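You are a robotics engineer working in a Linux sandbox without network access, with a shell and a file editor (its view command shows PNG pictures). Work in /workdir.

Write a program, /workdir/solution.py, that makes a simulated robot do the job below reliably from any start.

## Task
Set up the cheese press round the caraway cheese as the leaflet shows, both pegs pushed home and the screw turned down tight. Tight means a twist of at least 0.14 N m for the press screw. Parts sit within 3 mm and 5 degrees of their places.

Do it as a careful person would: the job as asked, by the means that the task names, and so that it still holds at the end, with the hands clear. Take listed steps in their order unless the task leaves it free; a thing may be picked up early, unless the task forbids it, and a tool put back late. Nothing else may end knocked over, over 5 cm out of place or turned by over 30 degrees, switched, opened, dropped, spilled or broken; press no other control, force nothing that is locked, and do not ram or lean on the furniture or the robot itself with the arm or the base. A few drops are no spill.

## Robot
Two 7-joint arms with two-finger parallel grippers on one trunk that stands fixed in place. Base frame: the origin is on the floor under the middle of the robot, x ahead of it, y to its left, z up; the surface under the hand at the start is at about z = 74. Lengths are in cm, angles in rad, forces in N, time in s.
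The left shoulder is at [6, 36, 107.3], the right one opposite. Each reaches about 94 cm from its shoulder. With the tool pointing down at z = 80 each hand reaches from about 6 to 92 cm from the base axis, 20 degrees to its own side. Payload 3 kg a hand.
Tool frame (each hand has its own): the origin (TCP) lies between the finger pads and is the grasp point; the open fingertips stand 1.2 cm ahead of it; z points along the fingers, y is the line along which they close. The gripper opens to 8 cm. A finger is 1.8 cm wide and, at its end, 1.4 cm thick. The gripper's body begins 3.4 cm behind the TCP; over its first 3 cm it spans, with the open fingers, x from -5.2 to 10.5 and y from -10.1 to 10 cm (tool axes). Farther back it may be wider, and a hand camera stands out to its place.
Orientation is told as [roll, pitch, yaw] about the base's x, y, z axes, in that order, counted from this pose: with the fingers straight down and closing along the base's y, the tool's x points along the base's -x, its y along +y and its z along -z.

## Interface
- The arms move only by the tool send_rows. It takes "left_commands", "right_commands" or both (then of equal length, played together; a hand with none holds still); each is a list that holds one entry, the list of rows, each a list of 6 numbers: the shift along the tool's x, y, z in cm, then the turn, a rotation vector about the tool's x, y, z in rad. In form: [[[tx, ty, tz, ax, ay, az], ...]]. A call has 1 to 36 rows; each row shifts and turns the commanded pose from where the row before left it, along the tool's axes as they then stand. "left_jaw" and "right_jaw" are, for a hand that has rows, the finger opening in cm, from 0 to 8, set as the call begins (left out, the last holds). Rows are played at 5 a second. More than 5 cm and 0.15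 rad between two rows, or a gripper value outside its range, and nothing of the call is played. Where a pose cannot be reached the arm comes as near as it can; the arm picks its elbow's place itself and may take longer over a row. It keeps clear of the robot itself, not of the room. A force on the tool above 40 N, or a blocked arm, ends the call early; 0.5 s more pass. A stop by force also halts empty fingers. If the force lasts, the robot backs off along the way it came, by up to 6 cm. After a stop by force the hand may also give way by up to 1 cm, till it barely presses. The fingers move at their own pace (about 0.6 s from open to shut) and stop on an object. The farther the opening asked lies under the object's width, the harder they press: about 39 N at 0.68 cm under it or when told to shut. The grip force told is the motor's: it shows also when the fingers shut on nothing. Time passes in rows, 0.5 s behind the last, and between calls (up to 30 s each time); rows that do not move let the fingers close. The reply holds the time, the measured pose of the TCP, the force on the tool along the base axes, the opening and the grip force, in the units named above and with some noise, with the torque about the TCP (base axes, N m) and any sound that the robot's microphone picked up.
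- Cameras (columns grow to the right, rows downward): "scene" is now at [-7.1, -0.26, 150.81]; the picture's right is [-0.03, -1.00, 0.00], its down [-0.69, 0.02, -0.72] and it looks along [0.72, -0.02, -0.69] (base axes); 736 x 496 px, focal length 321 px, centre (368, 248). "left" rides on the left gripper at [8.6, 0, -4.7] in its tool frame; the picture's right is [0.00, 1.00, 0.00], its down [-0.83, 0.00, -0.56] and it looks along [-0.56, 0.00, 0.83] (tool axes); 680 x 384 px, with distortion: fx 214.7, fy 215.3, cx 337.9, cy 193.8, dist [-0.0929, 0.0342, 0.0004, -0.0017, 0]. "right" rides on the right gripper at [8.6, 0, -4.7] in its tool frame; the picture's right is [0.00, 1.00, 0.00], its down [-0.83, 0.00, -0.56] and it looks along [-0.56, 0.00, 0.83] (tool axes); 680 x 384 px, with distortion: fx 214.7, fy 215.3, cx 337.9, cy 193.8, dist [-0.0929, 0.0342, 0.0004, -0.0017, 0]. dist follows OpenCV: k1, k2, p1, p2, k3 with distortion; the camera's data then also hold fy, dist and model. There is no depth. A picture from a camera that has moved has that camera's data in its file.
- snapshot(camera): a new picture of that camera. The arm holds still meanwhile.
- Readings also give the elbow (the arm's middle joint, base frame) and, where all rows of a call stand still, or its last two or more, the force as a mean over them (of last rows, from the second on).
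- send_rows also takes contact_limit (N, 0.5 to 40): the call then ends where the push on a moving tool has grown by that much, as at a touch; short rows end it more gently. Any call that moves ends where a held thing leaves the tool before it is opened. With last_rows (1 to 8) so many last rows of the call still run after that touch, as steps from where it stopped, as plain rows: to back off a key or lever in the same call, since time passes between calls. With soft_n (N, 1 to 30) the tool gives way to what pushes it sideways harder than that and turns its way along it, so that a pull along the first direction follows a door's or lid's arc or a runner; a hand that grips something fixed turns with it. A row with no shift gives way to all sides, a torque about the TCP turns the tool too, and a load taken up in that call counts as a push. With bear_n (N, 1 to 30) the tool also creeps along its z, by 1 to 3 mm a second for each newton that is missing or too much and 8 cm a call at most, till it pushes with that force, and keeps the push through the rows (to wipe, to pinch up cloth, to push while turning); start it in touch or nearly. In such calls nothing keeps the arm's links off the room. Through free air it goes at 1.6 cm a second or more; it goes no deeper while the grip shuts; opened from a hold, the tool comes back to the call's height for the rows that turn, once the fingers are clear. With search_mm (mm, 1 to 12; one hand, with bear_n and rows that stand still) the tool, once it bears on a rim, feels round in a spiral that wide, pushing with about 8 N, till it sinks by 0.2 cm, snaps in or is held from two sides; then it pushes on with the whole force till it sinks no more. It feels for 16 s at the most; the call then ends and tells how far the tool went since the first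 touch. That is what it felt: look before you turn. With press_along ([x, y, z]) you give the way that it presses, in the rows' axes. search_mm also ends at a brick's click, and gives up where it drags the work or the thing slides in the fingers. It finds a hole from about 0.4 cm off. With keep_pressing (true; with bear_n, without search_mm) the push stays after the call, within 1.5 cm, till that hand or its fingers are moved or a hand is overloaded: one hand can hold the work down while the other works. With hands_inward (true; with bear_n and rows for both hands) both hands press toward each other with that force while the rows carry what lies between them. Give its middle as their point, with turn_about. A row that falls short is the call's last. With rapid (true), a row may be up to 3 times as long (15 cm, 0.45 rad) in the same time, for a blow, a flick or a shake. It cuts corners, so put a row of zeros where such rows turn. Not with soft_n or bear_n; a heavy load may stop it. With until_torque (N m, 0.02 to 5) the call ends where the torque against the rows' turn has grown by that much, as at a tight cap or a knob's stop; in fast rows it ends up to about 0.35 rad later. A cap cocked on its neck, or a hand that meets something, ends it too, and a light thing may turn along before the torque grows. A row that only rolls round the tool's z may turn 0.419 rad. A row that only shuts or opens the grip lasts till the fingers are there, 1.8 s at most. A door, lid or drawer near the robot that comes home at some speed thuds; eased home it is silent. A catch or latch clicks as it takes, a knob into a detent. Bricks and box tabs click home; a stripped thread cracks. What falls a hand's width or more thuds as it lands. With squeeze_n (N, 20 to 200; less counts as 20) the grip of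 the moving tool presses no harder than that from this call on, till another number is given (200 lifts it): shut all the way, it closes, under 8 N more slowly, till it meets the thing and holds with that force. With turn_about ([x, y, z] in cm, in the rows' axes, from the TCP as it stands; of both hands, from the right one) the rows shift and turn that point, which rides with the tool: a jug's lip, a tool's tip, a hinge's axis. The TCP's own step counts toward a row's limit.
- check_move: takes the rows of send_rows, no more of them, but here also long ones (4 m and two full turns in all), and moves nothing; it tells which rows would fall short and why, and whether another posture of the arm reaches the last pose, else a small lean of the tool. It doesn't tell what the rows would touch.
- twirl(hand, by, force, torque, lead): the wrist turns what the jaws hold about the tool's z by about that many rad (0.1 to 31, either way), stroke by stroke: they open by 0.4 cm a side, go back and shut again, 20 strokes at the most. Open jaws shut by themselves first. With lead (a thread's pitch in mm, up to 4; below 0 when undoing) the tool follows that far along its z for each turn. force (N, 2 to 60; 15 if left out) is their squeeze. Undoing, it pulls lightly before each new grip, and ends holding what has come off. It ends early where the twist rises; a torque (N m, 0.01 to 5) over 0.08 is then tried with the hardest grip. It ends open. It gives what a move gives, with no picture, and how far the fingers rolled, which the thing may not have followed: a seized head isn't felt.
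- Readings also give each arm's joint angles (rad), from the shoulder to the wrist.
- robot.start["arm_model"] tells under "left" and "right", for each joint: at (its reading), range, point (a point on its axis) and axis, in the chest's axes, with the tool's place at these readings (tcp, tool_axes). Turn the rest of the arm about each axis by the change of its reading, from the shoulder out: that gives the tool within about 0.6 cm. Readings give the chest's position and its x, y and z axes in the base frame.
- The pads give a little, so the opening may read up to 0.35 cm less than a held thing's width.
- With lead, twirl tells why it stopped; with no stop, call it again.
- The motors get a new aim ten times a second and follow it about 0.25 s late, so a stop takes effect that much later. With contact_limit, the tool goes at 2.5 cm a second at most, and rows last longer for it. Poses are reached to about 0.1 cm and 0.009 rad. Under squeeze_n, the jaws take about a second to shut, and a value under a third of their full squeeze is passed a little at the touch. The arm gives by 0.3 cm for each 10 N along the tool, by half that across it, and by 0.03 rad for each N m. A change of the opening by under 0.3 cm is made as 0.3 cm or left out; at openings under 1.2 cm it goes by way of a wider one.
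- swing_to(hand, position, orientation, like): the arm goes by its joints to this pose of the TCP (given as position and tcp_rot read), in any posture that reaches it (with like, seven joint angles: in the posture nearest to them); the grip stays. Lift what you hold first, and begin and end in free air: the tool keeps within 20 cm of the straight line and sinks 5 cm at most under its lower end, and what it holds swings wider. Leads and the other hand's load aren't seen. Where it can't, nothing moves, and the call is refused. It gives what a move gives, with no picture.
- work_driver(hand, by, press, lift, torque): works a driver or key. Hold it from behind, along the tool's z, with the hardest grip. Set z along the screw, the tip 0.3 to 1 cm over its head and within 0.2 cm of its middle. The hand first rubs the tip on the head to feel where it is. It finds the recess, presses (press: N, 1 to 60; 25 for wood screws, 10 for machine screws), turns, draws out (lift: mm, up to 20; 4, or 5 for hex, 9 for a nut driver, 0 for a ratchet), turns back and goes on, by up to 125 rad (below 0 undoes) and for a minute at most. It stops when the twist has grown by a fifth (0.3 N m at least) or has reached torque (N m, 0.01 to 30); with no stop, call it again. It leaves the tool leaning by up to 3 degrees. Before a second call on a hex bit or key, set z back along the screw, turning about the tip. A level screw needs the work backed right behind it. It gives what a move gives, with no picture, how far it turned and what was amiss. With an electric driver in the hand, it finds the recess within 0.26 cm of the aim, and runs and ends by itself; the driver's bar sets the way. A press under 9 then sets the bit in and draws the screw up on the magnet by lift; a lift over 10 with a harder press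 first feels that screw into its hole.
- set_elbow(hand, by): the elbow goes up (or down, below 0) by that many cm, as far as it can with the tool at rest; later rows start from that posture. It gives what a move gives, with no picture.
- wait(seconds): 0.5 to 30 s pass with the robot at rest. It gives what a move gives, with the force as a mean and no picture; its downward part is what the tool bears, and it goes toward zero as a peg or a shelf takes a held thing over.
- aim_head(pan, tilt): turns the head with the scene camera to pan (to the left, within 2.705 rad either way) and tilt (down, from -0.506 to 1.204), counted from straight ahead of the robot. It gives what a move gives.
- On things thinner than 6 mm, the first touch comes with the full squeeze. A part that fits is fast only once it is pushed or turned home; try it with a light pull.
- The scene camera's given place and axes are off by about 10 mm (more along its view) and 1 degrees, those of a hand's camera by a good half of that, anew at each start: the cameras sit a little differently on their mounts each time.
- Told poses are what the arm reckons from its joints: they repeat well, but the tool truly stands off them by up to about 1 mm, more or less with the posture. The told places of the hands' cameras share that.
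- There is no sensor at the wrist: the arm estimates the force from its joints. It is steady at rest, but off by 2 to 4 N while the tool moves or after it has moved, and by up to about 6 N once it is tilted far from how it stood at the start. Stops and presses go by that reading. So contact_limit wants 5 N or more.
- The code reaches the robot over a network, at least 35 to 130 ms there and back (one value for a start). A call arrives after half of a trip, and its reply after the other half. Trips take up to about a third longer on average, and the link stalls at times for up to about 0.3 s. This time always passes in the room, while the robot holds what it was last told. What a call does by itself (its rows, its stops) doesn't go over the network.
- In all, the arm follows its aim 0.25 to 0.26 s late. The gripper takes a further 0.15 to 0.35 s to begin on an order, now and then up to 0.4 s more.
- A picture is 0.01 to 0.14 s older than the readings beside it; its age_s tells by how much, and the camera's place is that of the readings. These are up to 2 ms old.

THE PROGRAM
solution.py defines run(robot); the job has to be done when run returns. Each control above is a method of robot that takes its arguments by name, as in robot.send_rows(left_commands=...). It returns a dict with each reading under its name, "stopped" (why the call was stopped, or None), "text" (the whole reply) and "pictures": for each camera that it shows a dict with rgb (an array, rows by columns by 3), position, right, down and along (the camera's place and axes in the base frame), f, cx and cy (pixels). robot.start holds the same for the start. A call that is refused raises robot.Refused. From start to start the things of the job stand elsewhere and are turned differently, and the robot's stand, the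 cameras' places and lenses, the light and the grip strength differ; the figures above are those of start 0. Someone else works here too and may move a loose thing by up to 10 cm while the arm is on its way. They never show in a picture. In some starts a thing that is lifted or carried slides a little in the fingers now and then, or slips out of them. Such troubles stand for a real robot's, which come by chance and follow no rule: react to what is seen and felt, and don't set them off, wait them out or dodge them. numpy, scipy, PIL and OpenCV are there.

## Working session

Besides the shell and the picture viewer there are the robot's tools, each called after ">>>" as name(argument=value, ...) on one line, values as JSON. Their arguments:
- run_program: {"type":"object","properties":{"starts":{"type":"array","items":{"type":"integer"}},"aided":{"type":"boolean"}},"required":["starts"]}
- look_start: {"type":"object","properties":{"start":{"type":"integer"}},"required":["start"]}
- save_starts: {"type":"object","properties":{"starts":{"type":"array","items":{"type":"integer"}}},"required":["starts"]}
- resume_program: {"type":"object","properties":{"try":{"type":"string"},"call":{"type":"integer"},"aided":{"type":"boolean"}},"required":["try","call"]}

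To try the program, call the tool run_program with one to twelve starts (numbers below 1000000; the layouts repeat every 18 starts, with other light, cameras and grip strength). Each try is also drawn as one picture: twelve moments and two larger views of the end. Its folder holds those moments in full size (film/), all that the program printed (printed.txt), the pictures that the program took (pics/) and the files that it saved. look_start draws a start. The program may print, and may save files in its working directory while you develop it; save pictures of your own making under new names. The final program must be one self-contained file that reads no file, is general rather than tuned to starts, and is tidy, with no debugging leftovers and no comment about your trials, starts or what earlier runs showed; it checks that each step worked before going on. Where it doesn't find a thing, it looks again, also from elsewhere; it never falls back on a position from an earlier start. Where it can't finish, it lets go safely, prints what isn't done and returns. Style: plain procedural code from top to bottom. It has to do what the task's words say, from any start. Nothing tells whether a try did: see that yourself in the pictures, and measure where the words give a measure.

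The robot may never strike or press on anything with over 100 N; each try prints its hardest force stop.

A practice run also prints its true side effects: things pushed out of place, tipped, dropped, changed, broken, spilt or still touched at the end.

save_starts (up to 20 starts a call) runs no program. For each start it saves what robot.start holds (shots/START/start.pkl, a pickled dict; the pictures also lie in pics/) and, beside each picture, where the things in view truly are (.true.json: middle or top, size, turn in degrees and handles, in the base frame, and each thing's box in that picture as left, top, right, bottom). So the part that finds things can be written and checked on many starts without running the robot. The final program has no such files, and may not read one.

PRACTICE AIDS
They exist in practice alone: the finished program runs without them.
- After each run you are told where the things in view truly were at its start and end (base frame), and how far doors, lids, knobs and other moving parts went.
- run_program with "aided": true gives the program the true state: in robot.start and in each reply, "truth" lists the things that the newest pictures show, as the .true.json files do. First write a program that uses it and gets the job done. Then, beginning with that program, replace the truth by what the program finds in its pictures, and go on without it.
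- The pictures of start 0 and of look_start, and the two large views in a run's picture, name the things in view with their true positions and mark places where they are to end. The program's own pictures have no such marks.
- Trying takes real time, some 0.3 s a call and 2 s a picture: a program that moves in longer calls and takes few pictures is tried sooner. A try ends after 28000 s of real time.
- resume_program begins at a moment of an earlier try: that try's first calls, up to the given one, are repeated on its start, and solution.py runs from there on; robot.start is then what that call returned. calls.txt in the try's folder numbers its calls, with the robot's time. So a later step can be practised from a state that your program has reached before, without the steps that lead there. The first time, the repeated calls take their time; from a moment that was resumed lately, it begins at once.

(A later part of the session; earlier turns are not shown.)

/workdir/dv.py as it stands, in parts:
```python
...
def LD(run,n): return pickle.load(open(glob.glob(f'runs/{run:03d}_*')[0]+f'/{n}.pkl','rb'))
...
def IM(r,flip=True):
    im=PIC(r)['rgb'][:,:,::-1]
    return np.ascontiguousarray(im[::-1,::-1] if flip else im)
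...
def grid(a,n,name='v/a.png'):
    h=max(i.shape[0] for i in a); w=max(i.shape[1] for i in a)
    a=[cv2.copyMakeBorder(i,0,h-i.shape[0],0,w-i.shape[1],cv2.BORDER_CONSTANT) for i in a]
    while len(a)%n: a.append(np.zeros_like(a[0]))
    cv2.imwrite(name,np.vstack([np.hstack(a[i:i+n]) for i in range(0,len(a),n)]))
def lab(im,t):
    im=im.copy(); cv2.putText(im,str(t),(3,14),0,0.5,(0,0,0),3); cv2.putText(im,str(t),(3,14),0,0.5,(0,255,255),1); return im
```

```bash
cd /workdir && cat fitdims.py && cat dims.json && cat dv.py && cat ba.py | head -60 && cat tab.py
```

```text
# development only: fit the dimensions of the parts
import sys,json,os
from ba import camT,expm,M,K,D,told
from dv import *
exec(open('src/10_geom.py').read()); exec(open('src/30_vision.py').read())
def finger_shape():
    return make_shape([box(-1.05,1.05,-0.25,1.6,-1.0,1.35),np.vstack([oblong(1.15,0.75,-0.8,0,0.9),oblong(1.3,1.0,-2.6,0,1.8),oblong(1.3,1.3,-3.8,0,1.5)])])
FS=finger_shape()
def mkview(p,cal,w=8):
    T0=camT(p); tool=T0@inv(M)
    return dict(rgb=p['rgb'],smooth=cv2.GaussianBlur(p['rgb'].astype(np.float32),(0,0),0.7),K=K,dist=D,T0=T0,pose=T0@expm(cal),fingers=[(FS,tool@shift(0,w/2)),(FS,tool@turn(Z,np.pi)@shift(0,w/2))])
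def sideways(p): return p[:,[2,0,1]]
P=dict(b_x0=-3.6,b_x1=3.6,b_y=11,b_top=5.2,b_sx=-9.8,b_sz=1.4,m_y=8,m_hx=0.8,m_hy=0.95,d_y=5.1,d_r=0.4,d_z=5.6,r_x=-7,r_o=2.7,r_i=2.25,r_z=1.8,
 p_h=1.2,p_sh=6.7,p_tx=0.7,p_ty=0.9,p_top=10.3,p_hz=9.0,p_hr=0.45,
 g_hl=1.6,g_hr=0.7,g_r=0.4,g_tip=0.6,g_tr=0.15,
 s_l=2.5,s_w=0.6,s_z0=3.2,s_z1=5.2,s_cr=1.2,
 c_r0=2.0,c_r1=2.5,c_h=3.0,
 dr_x=2.85,dr_y=6.2,dr_sx=-5.05,dr_sy=0.9,dr_hy=5.1,dr_hr=0.45,dr_t=1.2,dr_sz=1.2,
 pb_x=2.9,pb_y=10.4,pb_hy=8,pb_hhx=1.4,pb_hhy=1.4,pb_t=1.2,
 cb_x=1.8,cb_y=10.4,cb_hy=8,cb_hhx=0.8,cb_hhy=1.0,cb_r=0.7,cb_t=1.8,
 ch_y0=3.75,ch_x0=1.9,ch_y1=-3.75,ch_x1=0.6,ch_r=0.9,ch_e=0.35,ch_h=3.4)
if os.path.exists('dims.json'): P.update(json.load(open('dims.json')))
def pieces(P):
    globals().update(P); S={}
    S['base']=dict(solids=[box(b_x0,b_x1,-b_y,b_y,0,b_top),box(b_sx,b_x0,-b_y,b_y,0,b_sz)]+[lathe([(d_r,b_top),(d_r,d_z),(0.15,6.0)],0,s*d_y) for s in (1,-1)],
        rims=[(oblong(m_hx,m_hy,b_top,0,s*m_y),Z) for s in (1,-1)]+[(circle(r_o,r_z,r_x),Z),(circle(r_i,r_z,r_x),Z)])
    S['post']=dict(solids=[box(-p_h,p_h,-p_h,p_h,0,p_sh),box(-p_tx,p_tx,-p_ty,p_ty,p_sh,p_top)],rims=[(sideways(circle(p_hr,s*p_tx,0,p_hz)),s*X) for s in (1,-1)])
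    S['peg']=dict(solids=[sideways(lathe([(g_hr,-3),(g_hr,-3+g_hl)])),sideways(lathe([(g_r,-3+g_hl),(g_r,3-g_tip),(g_tr,3)]))])
    S['screw']=dict(solids=[box(-s_l,s_l,-s_w,s_w,s_z0,s_z1),lathe([(s_cr,2.6),(s_cr,s_z0)])])
    S['cup']=dict(solids=[lathe([(c_r0,0),(c_r1,c_h)])])
    S['drain']=dict(solids=[box(-dr_x,dr_x,-dr_y,dr_y,0,dr_t),box(dr_sx,-dr_x,-dr_sy,dr_sy,0,dr_sz)],rims=[(circle(dr_hr,dr_t,0,s*dr_hy),Z) for s in (1,-1)])
    S['press']=dict(solids=[box(-pb_x,pb_x,-pb_y,pb_y,0,pb_t)],rims=[(oblong(pb_hhx,pb_hhy,pb_t,0,s*pb_hy),Z) for s in (1,-1)])
    S['bar']=dict(solids=[box(-cb_x,cb_x,-cb_y,cb_y,0,cb_t)],rims=[(oblong(cb_hhx,cb_hhy,cb_t,0,s*cb_hy),Z) for s in (1,-1)]+[(circle(cb_r,cb_t),Z)])
    prof=[(ch_r-ch_e,0),(ch_r-.3*ch_e,.3*ch_e),(ch_r,ch_e),(ch_r,ch_h-ch_e),(ch_r-.3*ch_e,ch_h-.3*ch_e),(ch_r-ch_e,ch_h)]
    S['cheese']=dict(solids=[np.vstack([lathe(prof,s*x,y) for s in (1,-1) for x,y in ((ch_x0,ch_y0),(ch_x1,ch_y1))])])
    return S
def verts(p): return np.vstack(p.get('solids',[])+[r[0] for r in p.get('rims',[])])
TH=[('base',shift(65,1,75.2)),('post',shift(73,-15.5,77.8)),('post',shift(73,-22,77.8)),('peg',shift(55.5,-16,76.8)),('peg',shift(55.5,-23,76.8)),('screw',shift(73,-29,75.2)),('cup',shift(65,-28,75.2)),
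    ('drain',shift(57.5,24.5,76)),('press',shift(73.5,24.5,76)),('bar',shift(66,24.5,76)),('cheese',shift(65,-18,75.2))]
def overlay(v,things,s=2):
    im=U(np.ascontiguousarray(v['rgb'][:,:,::-1]),s)
    for i,(sh,T) in enumerate(things):
        _,px,_=visible_edges(v,sh,T,things[:i]+things[i+1:])
        for q in px: cv2.circle(im,tuple(np.round(((q+.5)*s-.5)*8).astype(int)),5,(255,255,0),-1,cv2.LINE_AA,3)
    return np.ascontiguousarray(im[::-1,::-1])
if __name__=='__main__':
    mode=sys.argv[1] if len(sys.argv)>1 else 'cam'
    names=['r%d'%i for i in range(22)]+['l%d'%i for i in range(11)]
    cal=np.array([0.4216,0.6115,0.2231,0.0076,0.0123,-0.0053,0.1527,0.3518,0.785,-0.0009,0.0078,-0.0037])
    if os.path.exists('cal12.npy'): cal=np.load('cal12.npy')
    V=[mkview(PIC(LD(5,n)),cal[:6] if n[0]=='r' else cal[6:]) for n in names]
    if mode=='told':
        for n,v in zip(names,V): v['T0']=told[n]@M
    keys=list(P); x=np.r_[cal,[P[k] for k in keys],np.zeros(6*len(V))]; nk=12+len(keys)
    def cams(x): return [v['T0']@expm(x[:6] if n[0]=='r' else x[6:12])@expm(x[nk+6*i:nk+6*i+6]) for i,(n,v) in enumerate(zip(names,V))]
    sig=np.r_[np.ones(12),np.ones(len(keys))*0.5,np.tile([.05,.05,.05,.002,.002,.002],len(V))]
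    for reach in ([6,5,4,3,3,2,2,2] if not os.path.exists('cal12.npy') else [3,2,2,2]):
        pc=pieces(dict(zip(keys,x[12:nk]))); SH={k:make_shape(**p) for k,p in pc.items()}
        things=[(SH[k],T) for k,T in TH]; ms=[]
        for i,(v,c) in enumerate(zip(V,cams(x))):
            v['pose']=c
            for j,(k,T) in enumerate(TH):
                if np.linalg.norm(T[:3,3]-c[:3,3])>28: continue
                m=match_edges(v,SH[k],T,things[:j]+things[j+1:],reach)
                if m: ms.append((i,k,T,m))
        def res(x,only=None):
            vv={k:verts(p) for k,p in pieces(dict(zip(keys,x[12:nk]))).items()}; C=cams(x); o=[]
            for i,k,T,m in ms:
                a,b,t=[q[m['index']] for q in SH[k]['dev']]; m['points']=vv[k][a]+t[:,None]*(vv[k][b]-vv[k][a])
                o.append(edge_misfit(V[i],inv(C[i])@T,m))
            return np.concatenate(o)
        r0=res(x); w0=np.concatenate([m['weight'] for *_,m in ms]); vi=np.concatenate([np.full(len(m['weight']),i) for i,_,_,m in ms])
        J=np.zeros((len(r0),len(x)))
        for q in range(nk):
            d=np.zeros(len(x)); d[q]=1e-4; J[:,q]=(res(x+d)-r0)/1e-4
        for q in range(6):
            d=np.zeros(len(x)); d[nk+q::6]=1e-4; J[np.arange(len(r0)),nk+6*vi+q]=(res(x+d)-r0)/1e-4
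        d=np.zeros(len(x)); pr=np.r_[np.zeros(nk),x[nk:]]
        for it in range(6):
            r=r0+J@d; w=w0/(1+(r/(0.25*reach))**2)*0.3
            d=-np.linalg.solve(J.T@(J*w[:,None])+np.diag(1/sig**2),J.T@(w*r0)+pr/sig**2)
        x=x+d; print(reach,len(r0),np.median(abs(r0[w0>.5])),np.median(abs(r[w0>.5])))
    print(x[:12].round(4)); print({k:round(float(v),3) for k,v in zip(keys,x[12:nk])}); print('view err rms',x[nk:].reshape(-1,6).std(0).round(4))
    if mode=='cam': np.save('cal12.npy',x[:12]); json.dump(dict(zip(keys,x[12:nk])),open('dims.json','w'))
    pickle.dump({n:overlay(v,things) for n,v in zip(names,V)},open('v/ov.pkl','wb'))
{"b_x0": -3.613681068525069, "b_x1": 3.560322724809117, "b_y": 10.987248042057848, "b_top": 5.179466181950505, "b_sx": -9.782640341665044, "b_sz": 1.5282094135676068, "m_y": 7.99661768247781, "m_hx": 0.7277225980660192, "m_hy": 0.9574128102454369, "d_y": 5.190388035938025, "d_r": 0.35005017481989603, "d_z": 5.814282427294707, "r_x": -6.729720390736601, "r_o": 2.7680683415436325, "r_i": 2.3252498167606985, "r_z": 2.0720741684427257, "p_h": 1.16789312745328, "p_sh": 6.604361661095954, "p_tx": 0.6295394694940065, "p_ty": 0.8658925566322803, "p_top": 10.275383951248982, "p_hz": 8.887431824887843, "p_hr": 0.4323546855258571, "g_hl": 1.5839837857321961, "g_hr": 0.6948300075929934, "g_r": 0.38396018085577366, "g_tip": 0.503025297723392, "g_tr": 0.14465154101984623, "s_l": 2.4179492524320585, "s_w": 0.6809462848967718, "s_z0": 3.3642265436728405, "s_z1": 5.007330348165473, "s_cr": 1.1890695169440575, "c_r0": 2.1292876032249497, "c_r1": 2.5121569320676804, "c_h": 3.0676153315073584, "dr_x": 2.887670649491281, "dr_y": 6.203652232274146, "dr_sx": -4.971688709298974, "dr_sy": 0.9895126851865994, "dr_hy": 5.19961392371453, "dr_hr": 0.46377610872211883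, "dr_t": 1.1526167208727958, "dr_sz": 0.928638255849951, "pb_x": 2.885447570177663, "pb_y": 10.394208074549526, "pb_hy": 8.007153412677525, "pb_hhx": 1.3432735527284314, "pb_hhy": 1.3393015753914324, "pb_t": 1.1419924497897473, "cb_x": 1.7900083566523366, "cb_y": 10.388910667757735, "cb_hy": 7.99816062854634, "cb_hhx": 0.743716930231452, "cb_hhy": 0.9820293988258875, "cb_r": 0.808698909687958, "cb_t": 1.7506302610230298, "ch_y0": 3.3882998064672942, "ch_x0": 1.5457152795858975, "ch_y1": -3.4181781657848425, "ch_x1": 0.16310886913557962, "ch_r": 1.3077078101795965, "ch_e": 0.5437764811652839, "ch_h": 3.4177372372652077}import cv2,pickle,numpy as np,glob
from scipy.spatial.transform import Rotation as Rot
def LD(run,n): return pickle.load(open(glob.glob(f'runs/{run:03d}_*')[0]+f'/{n}.pkl','rb'))
def PIC(r): return list(r['pictures'].values())[0]
def IM(r,flip=True):
    im=PIC(r)['rgb'][:,:,::-1]
    return np.ascontiguousarray(im[::-1,::-1] if flip else im)
def U(im,s): return cv2.resize(im,None,fx=s,fy=s,interpolation=cv2.INTER_CUBIC)
def grid(a,n,name='v/a.png'):
    h=max(i.shape[0] for i in a); w=max(i.shape[1] for i in a)
    a=[cv2.copyMakeBorder(i,0,h-i.shape[0],0,w-i.shape[1],cv2.BORDER_CONSTANT) for i in a]
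    while len(a)%n: a.append(np.zeros_like(a[0]))
    cv2.imwrite(name,np.vstack([np.hstack(a[i:i+n]) for i in range(0,len(a),n)]))
def lab(im,t):
    im=im.copy(); cv2.putText(im,str(t),(3,14),0,0.5,(0,0,0),3); cv2.putText(im,str(t),(3,14),0,0.5,(0,255,255),1); return im
# development only: feature bundle adjustment for the mount of a hand camera
from dv import *
from scipy.optimize import least_squares
import itertools,sys,re
K=np.array([[214.7,0,337.9],[0,215.3,193.8],[0,0,1]]); D=np.array([-0.0929,0.0342,0.0004,-0.0017,0])
def camT(p):
    T=np.eye(4); R=np.c_[p['right'],p['down'],p['along']]; u,_,v=np.linalg.svd(R); T[:3,:3]=u@v; T[:3,3]=p['position']; return T
def expm(d):
    T=np.eye(4); T[:3,:3]=Rot.from_rotvec(d[3:6]).as_matrix(); T[:3,3]=d[:3]; return T
told={}
for l in open('runs/005_start12/printed.txt'):
    m=re.match(r'([rl]\d+) [\d.]+ (\[.*?\]) (\[.*?\])',l)
    if m:
        T=np.eye(4); T[:3,3]=eval(m[2]); T[:3,:3]=Rot.from_euler('xyz',eval(m[3])).as_matrix()@np.diag([-1,1,-1]); told[m[1]]=T
a=np.arctan2(0.5614,0.8275)
M=np.eye(4); M[:3,3]=[8.6,0,-4.7]; M[:3,:3]=np.c_[[0,1,0],[-np.cos(a),0,-np.sin(a)],[-np.sin(a),0,np.cos(a)]]
if __name__=='__main__':
  for side,n in (('r',22),('l',11)):
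    names=[side+str(i) for i in range(n)]; P=[PIC(LD(5,k)) for k in names]
    sift=cv2.SIFT_create(contrastThreshold=0.015); F=[]
    for p in P:
        g=cv2.cvtColor(p['rgb'],cv2.COLOR_RGB2GRAY); mask=np.full(g.shape,255,np.uint8); mask[260:,90:260]=0; mask[260:,410:590]=0
        k,d=sift.detectAndCompute(g,mask); F.append((cv2.undistortPoints(np.array([q.pt for q in k])[:,None]-0.25,K,D)[:,0],d))
    pairs=[]
    for i,j in itertools.combinations(range(n),2):
        m=[x for x,y in cv2.BFMatcher().knnMatch(F[i][1],F[j][1],2) if x.distance<0.7*y.distance]
        if len(m)>8: pairs.append((i,j,np.c_[F[i][0][[x.queryIdx for x in m]],np.ones(len(m))],np.c_[F[j][0][[x.trainIdx for x in m]],np.ones(len(m))]))
    for mode in ('cam','told'):
        T0=[camT(p) if mode=='cam' else told[k]@M for p,k in zip(P,names)]
        def res(d):
            T=[t@expm(d) for t in T0]; o=[]
            for i,j,a,b in pairs:
                Q=np.linalg.inv(T[j])@T[i]; t=Q[:3,3]; E=np.array([[0,-t[2],t[1]],[t[2],0,-t[0]],[-t[1],t[0],0]])@Q[:3,:3]
                l=a@E.T; m=b@E; o.append(215*(b*l).sum(1)/np.sqrt(l[:,0]**2+l[:,1]**2+m[:,0]**2+m[:,1]**2))
            return np.concatenate(o)
        s=least_squares(res,np.zeros(6),loss='cauchy',f_scale=2); s=least_squares(res,s.x,loss='cauchy',f_scale=0.4)
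        print(side,mode,len(s.fun),np.median(abs(s.fun)),s.x.round(4))
import json,pickle,sys
for s in range(18):
    th={}
    for c in ['scene','left','right']:
        d=json.load(open(f'shots/{s}/pics/000_{c}.true.json'))
        for t in d['things']:
            th[(t['name'],tuple(t['centre']))]=t
    st=pickle.load(open(f'shots/{s}/start.pkl','rb'))
    print('==',s,st['left_position'],st['right_position'],st['head pan, tilt'], st['chest position'])
    for k in sorted(th):
        t=th[k]; print('   ',t['name'],t['centre'],t['size'],t['yaw'],t['tilt'],t['foot_top_z'],{a:b for a,b in t.items() if a not in('name','centre','size','yaw','tilt','foot_top_z','box')})
print(st.keys())
print(st['arm_model'])
print({k:(v if k!='rgb' else v.shape) for k,v in st['pictures']['left'].items()})
```

```bash
cd /workdir && python tab.py | head -50 | cut -c1-260; python tab.py | tail -4 | cut -c1-3000; cat start0/pics/000_left.json; cat start0/pics/000_scene.json; ls runs runs/011_start12
```

```text
== 0 [47.99, 7.58, 102.15] [51.55, -25.09, 109.17] [-0.028, 0.766] [-0.02, 0.01, 107.32]
    caraway cheese [65.0, -18.0, 76.9] [9.3, 5.6, 3.4] -90.0 0 [75.2, 78.6] {}
    cheese press base [61.9, 1.0, 78.2] [22.0, 13.4, 6.0] -90.0 0 [75.2, 81.2] {}
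    dark work board [64.0, 1.0, 75.9] [70.0, 28.0, 3.8] -90.0 0 [74.0, 77.8] {}
    drain board [56.4, 24.5, 76.6] [12.4, 7.9, 1.2] -90.0 0 [76.0, 77.2] {}
    press crossbar [66.0, 24.5, 76.9] [20.8, 3.6, 1.8] -90.0 0 [76.0, 77.8] {}
    press peg [55.5, -23.0, 76.8] [1.4, 1.4, 6.0] -90.0 90 [76.1, 77.5] {}
    press peg [55.5, -16.0, 76.8] [1.4, 1.4, 6.0] -90.0 90 [76.1, 77.5] {}
    press post [73.0, -22.0, 81.7] [2.4, 2.4, 12.8] -90.0 0 [75.3, 88.1] {}
    press post [73.0, -15.5, 81.7] [2.4, 2.4, 12.8] -90.0 0 [75.3, 88.1] {}
    press screw [75.5, -38.1, 75.3] [5.0, 2.4, 5.2] 11.0 103 [73.5, 77.0] {}
    pressing board [73.5, 24.5, 76.6] [20.8, 5.8, 1.2] -90.0 0 [76.0, 77.2] {}
    whey cup [65.0, -28.0, 76.7] [5.0, 5.0, 3.0] -90.0 0 [75.2, 78.2] {}
== 1 [67.33, 13.18, 101.6] [55.78, -31.86, 105.13] [-0.002, 0.747] [-0.01, 0.01, 107.3]
    caraway cheese [70.0, -18.0, 76.9] [9.3, 5.6, 3.4] -90.0 0 [75.2, 78.6] {}
    cheese press base [66.9, 1.0, 78.2] [22.0, 13.4, 6.0] -90.0 0 [75.2, 81.2] {}
    cheese press leaflet [96.8, -11.0, 87.3] [42.0, 19.3, 26.5] -89.0 0 [74.0, 100.5] {}
    dark work board [69.0, 1.0, 75.9] [70.0, 28.0, 3.8] -90.0 0 [74.0, 77.8] {}
    drain board [61.4, 24.5, 76.6] [12.4, 7.9, 1.2] -90.0 0 [76.0, 77.2] {}
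    press crossbar [71.0, 24.5, 76.9] [20.8, 3.6, 1.8] -90.0 0 [76.0, 77.8] {}
    press peg [60.5, -23.0, 76.8] [1.4, 1.4, 6.0] -90.0 90 [76.1, 77.5] {}
    press peg [60.5, -16.0, 76.8] [1.4, 1.4, 6.0] -90.0 90 [76.1, 77.5] {}
    press post [78.0, -22.0, 81.7] [2.4, 2.4, 12.8] -90.0 0 [75.3, 88.1] {}
    press post [78.0, -15.5, 81.7] [2.4, 2.4, 12.8] -90.0 0 [75.3, 88.1] {}
    press screw [78.0, -29.0, 77.8] [5.0, 2.4, 5.2] 0.0 0 [75.2, 80.4] {}
    pressing board [78.5, 24.5, 76.6] [20.8, 5.8, 1.2] -90.0 0 [76.0, 77.2] {}
    whey cup [74.1, -35.4, 76.2] [5.0, 5.0, 3.0] 100.0 24 [73.7, 78.8] {}
== 2 [50.71, 21.66, 102.52] [53.31, -20.07, 103.16] [0.155, 0.789] [0.0, 0.0, 107.31]
    caraway cheese [70.0, -8.0, 76.9] [9.3, 5.6, 3.4] -90.0 0 [75.2, 78.6] {}
    cheese press base [66.9, 11.0, 78.2] [22.0, 13.4, 6.0] -90.0 0 [75.2, 81.2] {}
    dark work board [69.0, 11.0, 75.9] [70.0, 28.0, 3.8] -90.0 0 [74.0, 77.8] {}
    drain board [61.4, 34.5, 76.6] [12.4, 7.9, 1.2] -90.0 0 [76.0, 77.2] {}
    press crossbar [71.0, 34.5, 76.9] [20.8, 3.6, 1.8] -90.0 0 [76.0, 77.8] {}
    press peg [60.5, -13.0, 76.8] [1.4, 1.4, 6.0] -90.0 90 [76.1, 77.5] {}
    press peg [60.5, -6.0, 76.8] [1.4, 1.4, 6.0] -90.0 90 [76.1, 77.5] {}
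    press post [78.0, -12.0, 81.7] [2.4, 2.4, 12.8] -90.0 0 [75.3, 88.1] {}
    press post [78.0, -5.5, 81.7] [2.4, 2.4, 12.8] -90.0 0 [75.3, 88.1] {}
    press screw [80.7, -17.2, 77.8] [5.0, 2.4, 5.2] 137.0 1 [75.2, 80.4] {}
    pressing board [78.5, 34.5, 76.6] [20.8, 5.8, 1.2] -90.0 0 [76.0, 77.2] {}
    whey cup [73.3, -25.8, 76.1] [5.0, 5.0, 3.0] -7.0 20 [73.7, 78.5] {}
== 3 [57.29, 21.73, 109.61] [48.23, -24.53, 105.43] [0.065, 0.787] [0.0, -0.01, 107.29]
    caraway cheese [65.0, -8.0, 76.9] [9.3, 5.6, 3.4] -90.0 0 [75.2, 78.6] {}
    cheese press base [61.9, 11.0, 78.2] [22.0, 13.4, 6.0] -90.0 0 [75.2, 81.2] {}
    dark work board [64.0, 11.0, 75.9] [70.0, 28.0, 3.8] -90.0 0 [74.0, 77.8] {}
    drain board [56.4, 34.5, 76.6] [12.4, 7.9, 1.2] -90.0 0 [76.0, 77.2] {}
    press crossbar [66.0, 34.5, 76.9] [20.8, 3.6, 1.8] -90.0 0 [76.0, 77.8] {}
    press peg [55.5, -13.0, 76.8] [1.4, 1.4, 6.0] -90.0 90 [76.1, 77.5] {}
    press peg [55.5, -6.0, 76.8] [1.4, 1.4, 6.0] -90.0 90 [76.1, 77.5] {}
    press post [73.0, -12.0, 81.7] [2.4, 2.4, 12.8] -90.0 0 [75.3, 88.1] {}
    press post [73.0, -5.5, 81.7] [2.4, 2.4, 12.8] -90.0 0 [75.3, 88.1] {}
    whey cup [70.3, -26.8, 75.5] [5.0, 5.0, 3.0] -160.0 0 [74.0, 77.0] {}
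dict_keys(['stopped', 'text', 'time_s', 'left_position', 'left_tcp_rot', 'left_force', 'left_wrist_torque', 'left_width', 'left_finger_force', 'left_joint angles', 'left_elbow', 'right_position', 'right_tcp_rot', 'right_force', 'right_wrist_torque', 'right_width', 'right_finger_force', 'right_joint angles', 'right_elbow', 'chest position', 'chest axes', 'head pan, tilt', 'pictures', 'arm_model'])
{'left': {'at': [0.15481, -0.00716, 0.06615, 2.0258, 0.00035, 1.12207, 0.22096], 'range': [[-2.86234, 2.86234], [-1.72788, 1.72788], [-2.86234, 2.86234], [0.10472, 3.03687], [-2.86234, 2.86234], [-0.57596, 3.12414], [-3.64774, 2.07694]], 'point': [[6.0, 36.0, 0.0], [6.0, 36.0, 0.0], [5.78, 36.03, 31.6], [13.83, 34.23, 31.66], [51.08, 25.86, 22.47], [51.08, 25.86, 22.47], [59.68, 23.93, 11.78]], 'axis': [[0.0, 0.0, -1.0], [0.1542, 0.988, 0.0], [0.0071, -0.0011, -1.0], [0.2192, 0.9757, 0.0005], [-0.8795, 0.1974, 0.433], [0.2191, 0.9757, 0.0002], [-0.0009, 0.0, 1.0]], 'slides': [False, False, False, False, False, False, False], 'tcp': [59.69, 23.93, 1.78], 'tool_axes': [[-1.0, -0.0001, -0.0009], [-0.0001, 1.0, 0.0], [0.0009, 0.0, -1.0]]}, 'right': {'at': [0.12165, -0.03194, 0.0843, 2.05041, 0.00332, 1.12382, 0.20403], 'range': [[-2.86234, 2.86234], [-1.72788, 1.72788], [-2.86234, 2.86234], [0.10472, 3.03687], [-2.86234, 2.86234], [-0.57596, 3.12414], [-3.64774, 2.07694]], 'point': [[6.0, -36.0, 0.0], [6.0, -36.0, 0.0], [5.0, -36.12, 31.58], [13.07, -34.44, 31.85], [50.45, -26.66, 22.66], [50.45, -26.66, 22.66], [59.06, -24.87, 11.95]], 'axis': [[0.0, 0.0, 1.0], [-0.1213, 0.9926, 0.0], [-0.0318, -0.0039, 0.9995], [-0.2044, 0.9789, -0.0027], [0.8827, 0.1831, -0.4329], [-0.203, 0.9792, 0.0002], [-0.0008, 0.0001, -1.0]], 'slides': [False, False, False, False, False, False, False], 'tcp':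 [59.05, -24.87, 1.95], 'tool_axes': [[-1.0, -0.0004, 0.0008], [-0.0004, 1.0, 0.0001], [-0.0008, 0.0001, -1.0]]}}
{'position': array([ 51.13,  23.9 , 113.77]), 'right': array([ 2.e-04,  1.e+00, -9.e-04]), 'down': array([8.269e-01, 3.000e-04, 5.623e-01]), 'along': array([ 0.5623, -0.0009, -0.8269]), 'f': 214.7, 'cx': 337.9, 'cy': 193.8, 'fy': 215.3, 'dist': array([-0.0929,  0.0342,  0.0004, -0.0017,  0.    ]), 'model': 'radial', 'age_s': 0.026, 'rgb': (384, 680, 3)}
{"position": [39.37, 7.6, 106.82], "right": [-0.0004, 1.0, -0.0015], "down": [0.8261, 0.0012, 0.5634], "along": [0.5634, -0.001, -0.8261], "f": 214.7, "cx": 337.9, "cy": 193.8, "fy": 215.3, "dist": [-0.0929, 0.0342, 0.0004, -0.0017, 0], "model": "radial", "age_s": 0.111}{"position": [-7.1, -0.26, 150.81], "right": [-0.0282, -0.9996, 0.0], "down": [-0.6935, 0.0196, -0.7202], "along": [0.7199, -0.0203, -0.6938], "f": 320.8, "cx": 368.0, "cy": 248.0, "age_s": 0.099}runs:
002_start1
003_start12
004_start12
005_start12
006_start12
007_start12
008_start12
009_start12
010_start12
011_start12

runs/011_start12:
ab0.pkl
ab1.pkl
ab2.pkl
ab3.pkl
calls.txt
film
film.png
p50.pkl
p51.pkl
p52.pkl
p53.pkl
pics
printed.txt
solution.pyTraceback (most recent call last):
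  File "/workdir/tab.py", line 11, in <module>
    t=th[k]; print('   ',t['name'],t['centre'],t['size'],t['yaw'],t['tilt'],t['foot_top_z'],{a:b for a,b in t.items() if a not in('name','centre','size','yaw','tilt','foot_top_z','box')})
             ~~~~~^^^^^^^^^^^^^^^^^^^^^^^^^^^^^^^^^^^^^^^^^^^^^^^^^^^^^^^^^^^^^^^^^^^^^^^^^^^^^^^^^^^^^^^^^^^^^^^^^^^^^^^^^^^^^^^^^^^^^^^^^^^^^^^^^^^^^^^^^^^^^^^^^^^^^^^^^^^^^^^^^^^^^^^^^
BrokenPipeError: [Errno 32] Broken pipe
```

View /workdir/start0/pics/000_scene.png

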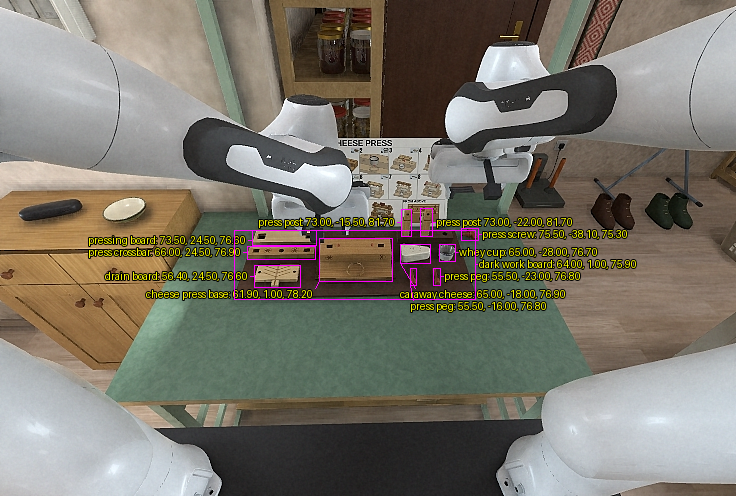

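View /workdir/start0/pics/000_right.png

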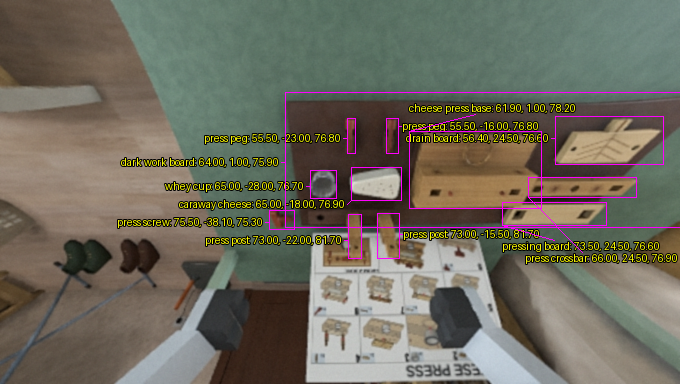

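```bash
cd /workdir && ls runs/011_start12/pics runs/005_start12/pics | head -30; head -20 runs/011_start12/calls.txt | cut -c1-200; cat shots/0/pics/000_right.true.json | head -c 1500; echo; grep -n "def " tri.py; python - <<'E'
from dv import *
a=[lab(IM(LD(5,n)),n) for n in ['r0','r3','r6','r10','r14','r18','l0','l4','l8']]
grid(a,3)
E
```

```text
runs/005_start12/pics:
000_left.json
000_left.png
000_right.json
000_right.png
000_scene.json
000_scene.png
005_right.json
005_right.png
008_right.json
008_right.png
011_right.json
011_right.png
015_right.json
015_right.png
018_right.json
018_right.png
022_right.json
022_right.png
025_right.json
025_right.png
029_right.json
029_right.png
032_right.json
032_right.png
036_right.json
036_right.png
039_right.json
039_right.png
043_right.json
1 2.4 s send_rows
2 4.2 s send_rows
3 5.3 s wait
4 6.9 s wait
5 7.7 s send_rows
6 8.5 s send_rows
7 9.3 s send_rows
8 10.2 s send_rows
9 11.0 s send_rows
10 11.8 s send_rows
11 12.6 s send_rows
12 13.4 s send_rows
13 14.2 s send_rows
14 15.0 s send_rows
15 15.1 s check_move
16 16.9 s send_rows
17 20.3 s send_rows
18 21.7 s send_rows
19 21.8 s snapshot
20 24.2 s send_rows
{"time_s": 0.0, "things": [{"name": "whey cup", "centre": [65.0, -28.0, 76.7], "size": [5.0, 5.0, 3.0], "yaw": -90.0, "tilt": 0, "foot_top_z": [75.2, 78.2], "box": [310, 170, 336, 198]}, {"name": "drain board", "centre": [56.4, 24.5, 76.6], "size": [12.4, 7.9, 1.2], "yaw": -90.0, "tilt": 0, "foot_top_z": [76.0, 77.2], "box": [555, 116, 663, 164]}, {"name": "press post", "centre": [73.0, -15.5, 81.7], "size": [2.4, 2.4, 12.8], "yaw": -90.0, "tilt": 0, "foot_top_z": [75.3, 88.1], "box": [377, 213, 399, 258]}, {"name": "press post", "centre": [73.0, -22.0, 81.7], "size": [2.4, 2.4, 12.8], "yaw": -90.0, "tilt": 0, "foot_top_z":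 [75.3, 88.1], "box": [348, 214, 361, 258]}, {"name": "caraway cheese", "centre": [65.0, -18.0, 76.9], "size": [9.3, 5.6, 3.4], "yaw": -90.0, "tilt": 0, "foot_top_z": [75.2, 78.6], "box": [351, 167, 401, 200]}, {"name": "pressing board", "centre": [73.5, 24.5, 76.6], "size": [20.8, 5.8, 1.2], "yaw": -90.0, "tilt": 0, "foot_top_z": [76.0, 77.2], "box": [502, 202, 606, 225]}, {"name": "press crossbar", "centre": [66.0, 24.5, 76.9], "size": [20.8, 3.6, 1.8], "yaw": -90.0, "tilt": 0, "foot_top_z": [76.0, 77.8], "box": [528, 177, 636, 197]}, {"name": "press peg", "centre": [55.5, -16.0, 76.8], "size": [1.4, 1.4, 6.0], "yaw": -90.0, "tilt": 90, "foot_top_z": [76.1, 77.5], "box": [386, 118, 398, 153]}, {"name": "press peg", "centre": [55.5, -23.0, 76.8], "size": [1.4, 1.4, 6.0], "yaw": -90.0, "tilt": 90, "foot_top_z": [76.1, 77.5], "box": [347, 118, 355, 153]}, {"
3:def cam(n): return camT(PIC(LD(5,n)))@expm(CAL[n[0]])
5:def ray(n,x,y):
8:def tri(*o):
13:def onplane(q,ax,v):
15:def rect(n,ax,v,ur,vr,s=50,T=None,img=None):
```

View /workdir/v/a.png

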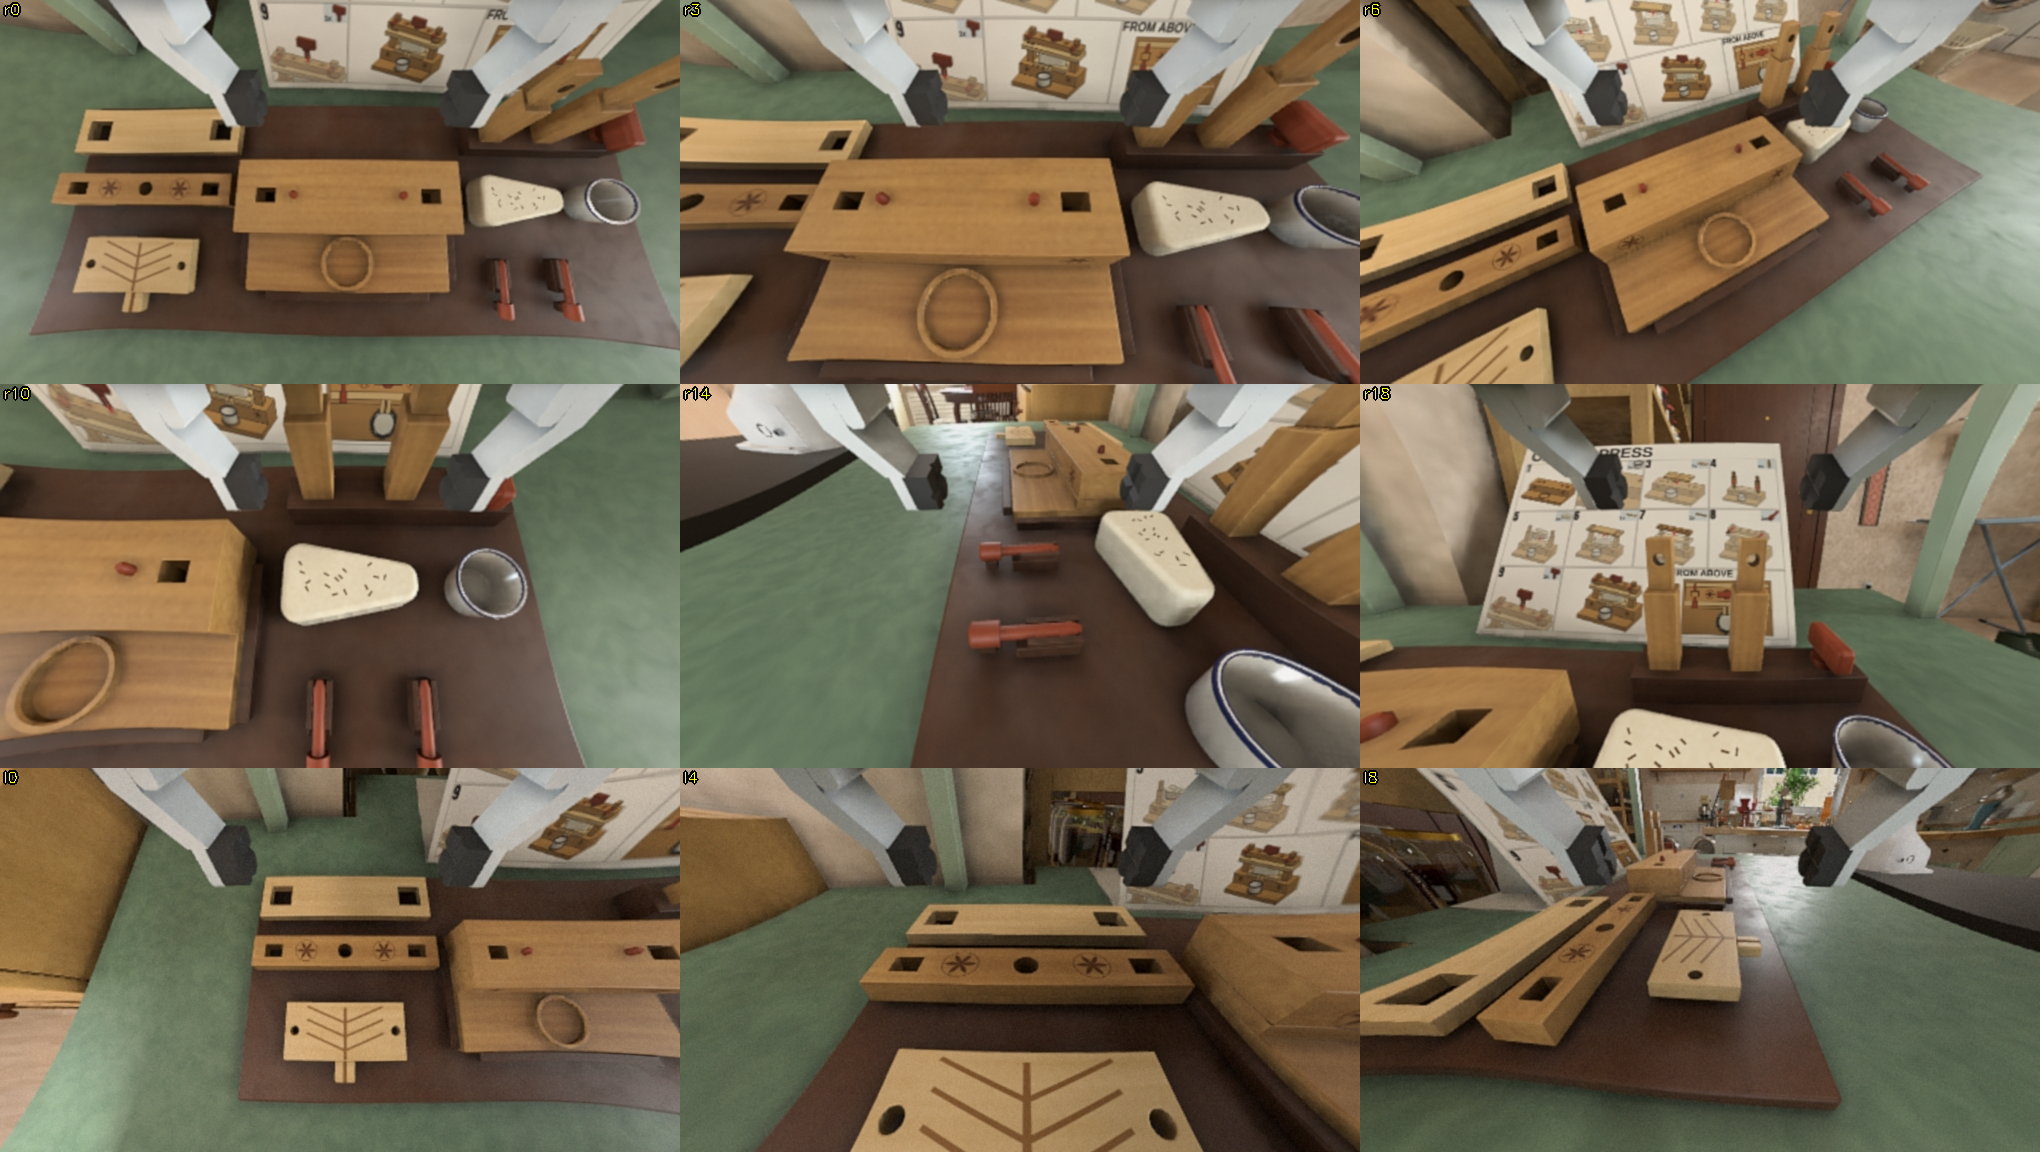

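```bash
cd /workdir && cp src/10_geom.py src/old_10_geom.txt && cp src/30_vision.py src/old_30_vision.txt && sed -i 's#src/10_geom.py#src/old_10_geom.txt#; s#src/30_vision.py#src/old_30_vision.txt#' fitdims.py && cat > src/10_geom.py <<'E'
"""Sets up the cheese press: finds the parts with the hand cameras and fits them in the leaflet's order."""
from types import SimpleNamespace as Record

import cv2
import numpy as np
from scipy.spatial import ConvexHull
from scipy.spatial.transform import Rotation

# ---------------------------------------------------------------- poses (4 x 4, cm)

X, Y, Z = np.eye(3)
norm = np.linalg.norm


def frame(t=(0, 0, 0), R=None):
    T = np.eye(4)
    T[:3, 3] = t
    if R is not None:
        T[:3, :3] = R
    return T


def shift(x=0.0, y=0.0, z=0.0):
    return frame((x, y, z))


def turn(axis, angle):
    return frame(R=Rotation.from_rotvec(np.asarray(axis, float) * angle).as_matrix())


def twist(d):
    return frame(d[:3], Rotation.from_rotvec(d[3:]).as_matrix())


def untwist(T):
    return np.r_[T[:3, 3], Rotation.from_matrix(T[:3, :3]).as_rotvec()]


def inv(T):
    return frame(-T[:3, :3].T @ T[:3, 3], T[:3, :3].T)


def place(T, points):
    return np.asarray(points, float) @ T[:3, :3].T + T[:3, 3]


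def unit(v):
    return v / np.maximum(norm(v, axis=-1, keepdims=True), 1e-9)


def angle_between(a, b):
    return float(np.arccos(np.clip(unit(a) @ unit(b), -1, 1)))


def heading(v):
    return float(np.arctan2(v[1], v[0]))


def wrap(angle):
    return (angle + np.pi) % (2 * np.pi) - np.pi


# ---------------------------------------------------------------- shapes


def box(x0, x1, y0, y1, z0, z1):
    return np.array([[x, y, z] for x in (x0, x1) for y in (y0, y1) for z in (z0, z1)], float)


def circle(radius, z, x=0.0, y=0.0, sides=24):
    a = np.arange(sides) * 2 * np.pi / sides
    return np.c_[x + radius * np.cos(a), y + radius * np.sin(a), np.full(sides, z)]


def oblong(half_x, half_y, z, x=0.0, y=0.0):
    return np.array([[x + a * half_x, y + b * half_y, z] for a, b in ((1, 1), (-1, 1), (-1, -1), (1, -1))])


def lathe(profile, x=0.0, y=0.0):
    return np.vstack([circle(r, z, x, y) for r, z in profile])


def thinned(points, spacing):
    return points[np.unique(np.round(points / spacing), axis=0, return_index=True)[1]]


def make_shape(solids, rims=(), spacing=0.2):
    """A body of convex solids, with its edges sampled. Rims are further edges, each (loop, face normal)."""
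    edges, planes = [], []
    for corners in solids:
        hull = ConvexHull(corners)
        planes.append(np.unique(hull.equations.round(5), axis=0))
        for i, neighbours in enumerate(hull.neighbors):
            for k, j in enumerate(neighbours):
                n1, n2 = hull.equations[i, :3], hull.equations[j, :3]
                if j > i and n1 @ n2 < 0.9999:
                    edges.append((*corners[np.delete(hull.simplices[i], k)], n1, n2, n1 @ n2 < 0.6))
    for loop, normal in rims:
        edges += [(a, b, normal, normal, True) for a, b in zip(loop, np.roll(loop, 1, 0))]
    samples = []
    for a, b, n1, n2, sharp in edges:
        count = max(1, int(norm(b - a) / spacing))
        samples += [(a + (b - a) * (i + 0.5) / count, b - a, n1, n2, sharp) for i in range(count)]
    points, along, n1, n2, sharp = map(np.array, zip(*samples))
    corners = np.vstack(solids)
    middle = (corners.min(0) + corners.max(0)) / 2
    return Record(solids=solids, planes=planes, points=points, along=unit(along), n1=n1, n2=n2, sharp=sharp,
                  corners=corners, middle=middle, radius=norm(corners - middle, axis=1).max(),
                  probes=thinned(np.vstack([corners, points]), 0.5))


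def distance(shape, points):
    """Signed distance of points, given in the shape's frame; too short rather than too long."""
    return np.min([(points @ p[:, :3].T + p[:, 3]).max(1) for p in shape.planes], axis=0)


def gap(moving, standing, enough=1.5):
    """Least distance between two groups of (shape, pose), told up to enough."""
    for shape, T in moving:
        for other, U in standing:
            there = inv(U) @ T
            if distance(other, place(there, [shape.middle]))[0] - shape.radius < enough:
                enough = min(enough, distance(other, place(there, shape.probes)).min(),
                             distance(shape, place(inv(there), other.probes)).min())
    return enough
E
cat > src/40_motion.py <<'E'


# ---------------------------------------------------------------- arms


def call(control, **arguments):
    reply = getattr(arms.robot, control)(**arguments)
    if "left_position" in reply:
        arms.reading = reply
    return reply


def tool(hand):
    rotation = Rotation.from_euler("xyz", arms.reading[hand + "_tcp_rot"]).as_matrix()
    return frame(arms.reading[hand + "_position"], rotation) @ DOWN


def opening(hand):
    return arms.reading[hand + "_width"]


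def posed(hand, position, pointing, spin=0.0):
    """The tool pose whose wrist stands turned by spin from the arm's plane."""
    outward = unit(np.cross(pointing, np.cross(Z, position - FLANGE * pointing - SHOULDER[hand])))
    x = np.sin(spin) * np.cross(pointing, outward) - np.cos(spin) * outward
    return frame(position, np.c_[x, np.cross(pointing, x), pointing])


def spin_of(hand, T):
    x, y, _ = T[:3, 0] @ posed(hand, T[:3, 3], T[:3, 2])[:3, :3]
    return MID_SPIN[hand] + wrap(-np.arctan2(y, x) - MID_SPIN[hand])


def stretch_left(hand, T):
    wrist = place(posed(hand, T[:3, 3], T[:3, 2]), [WRIST_OFFSET, 0, -FLANGE])
    return ARM_LENGTH - norm(wrist - SHOULDER[hand])


def reach_margin(hand, T):
    """Room to the arm's limits: cm of stretch, or tenths of a radian of wrist spin."""
    return min(stretch_left(hand, T), 10 * (HALF_SPIN - abs(spin_of(hand, T) - MID_SPIN[hand])))


def within_reach(hand, T):
    while stretch_left(hand, T) < 1.0:
        T = frame(0.5 * unit(SHOULDER[hand] - T[:3, 3])) @ T
    return T


def path(hand, a, b, step):
    """Poses from a (left out) to b, turning the way that the wrist allows."""
    spins = spin_of(hand, a), spin_of(hand, b)

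    def at(t):
        blend = a + t * (b - a)
        return posed(hand, blend[:3, 3], unit(blend[:3, 2]), spins[0] + t * (spins[1] - spins[0]))

    swing = max(norm(untwist(inv(at(t)) @ at(t + 0.1))[3:]) for t in np.arange(10) / 10)
    count = max(1, int(np.ceil(max(norm(b[:3, 3] - a[:3, 3]) / step, 10 * swing / 0.13))))
    return [at((i + 1) / count) for i in range(count)]


def rows_through(poses):
    return [untwist(inv(a) @ b).tolist() for a, b in zip(poses, poses[1:])]


def send(hand, rows, jaw=None, **options):
    if jaw is not None:
        options[hand + "_jaw"] = float(np.clip(jaw, 0, 8))
    for first in range(0, len(rows), 36):
        reply = call("send_rows", **{hand + "_commands": [rows[first:first + 36]]}, **options)
        if reply["stopped"]:
            break
    return reply


def move(hand, *goals, step=3.0, **options):
    """Go in straight lines through the goals. True if nothing stopped the hand."""
    poses = [tool(hand)]
    for goal in goals:
        poses += path(hand, poses[-1], goal, step)
    return not send(hand, rows_through(poses), **options)["stopped"]
E
cat > src/15_robot.py <<'E'


# ---------------------------------------------------------------- the robot

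HANDS = ("left", "right")
DOWN = frame(R=np.diag([-1.0, 1.0, -1.0]))
SHOULDER = {"left": np.array([6, 36, 107.3]), "right": np.array([6, -36, 107.3])}
ARM_LENGTH, FLANGE, WRIST_OFFSET = 71.9, 21.0, 8.8
MID_SPIN, HALF_SPIN = {"left": -0.785, "right": 0.785}, 2.86
PARKED = {"left": shift(40, 38, 103) @ DOWN, "right": shift(40, -38, 103) @ DOWN}
MOUNT = shift(8.6, 0, -4.7) @ turn(Y, -0.596) @ turn(Z, np.pi / 2)

arms = Record(robot=None, reading=None, mount={})
E
cat > /tmp/rec.py <<'E'
import pickle
def view_pose(hand,target,az,lean,dist):
    a=heading(target-SHOULDER[hand])+az
    cam=frame(target)@turn(Z,a)@turn(Y,-lean)@DOWN@turn(Z,np.pi/2)@shift(0,0,-dist)
    return within_reach(hand,cam@inv(MOUNT))
def run(robot):
    arms.robot=robot; arms.reading=robot.start; log=[]
    def snap(h,tag):
        r=call('snapshot',camera=h); p=dict(r['pictures'][h]); ok,b=cv2.imencode('.png',p.pop('rgb')); p['png']=b
        log.append(dict(tag=tag,hand=h,pic=p,reading={k:v for k,v in arms.reading.items() if k not in('pictures','arm_model')},truth=r.get('truth')))
    b=[t for t in robot.start['truth'] if 'base' in t['name']][0]['centre']; B=shift(b[0]+3.1,b[1],75.2)
    for h in HANDS: move(h,shift(0,0,3)@tool(h),PARKED[h],step=4.5)
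    for h,s in (('left',1),('right',-1)):
        move(h,shift(45,s*12,104)@DOWN,step=4.5); snap(h,'far')
        for y,az,lean,d in ((0,0,0.95,30),(0,-1.2*s,0.5,26),(0,0,0.25,24),(0,1.2*s,0.5,26),(24,1.0*s,0.5,28),(24,0,0.3,26),(24,-1.0*s,0.5,28)):
            g=view_pose(h,place(B,[-2 if y==0 else 1,y*s,3]),az,lean,d)
            ok=move(h,g,step=4.5); e=untwist(inv(g)@tool(h))
            print(h,y,az,lean,g[:3,3].round(1),ok,e.round(3).tolist(),round(reach_margin(h,g),1),round(spin_of(h,g),2),arms.reading[h+'_joint angles'])
            snap(h,'base' if y==0 else 'half')
        move(h,PARKED[h],step=4.5)
    pickle.dump(log,open('survey.pkl','wb'))
E
cat src/10_geom.py src/15_robot.py src/40_motion.py /tmp/rec.py > solution.py; python - <<'E'
exec(open('solution.py').read())
import ba
print((MOUNT-ba.M).round(3))
T=shift(60,-36,90)@turn(Z,0.5)@DOWN
print(spin_of('right',T), (posed('right',T[:3,3],T[:3,2],0.5)-T).round(3), stretch_left('right',T))
print(view_pose('right',np.array([65,-36,78.]),0,0.596,26).round(2))
E
```

```text
[[ 0. -0.  0.  0.]
 [ 0.  0.  0.  0.]
 [ 0.  0.  0.  0.]
 [ 0.  0.  0.  0.]]
0.4999999999999999 [[-0.  0.  0.  0.]
 [ 0.  0.  0.  0.]
 [-0.  0.  0.  0.]
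 [ 0.  0.  0.  0.]] 26.548814789467748
[[ -1.    -0.     0.    59.01]
 [  0.     1.    -0.   -36.  ]
 [  0.     0.    -1.    94.82]
 [  0.     0.     0.     1.  ]]
```

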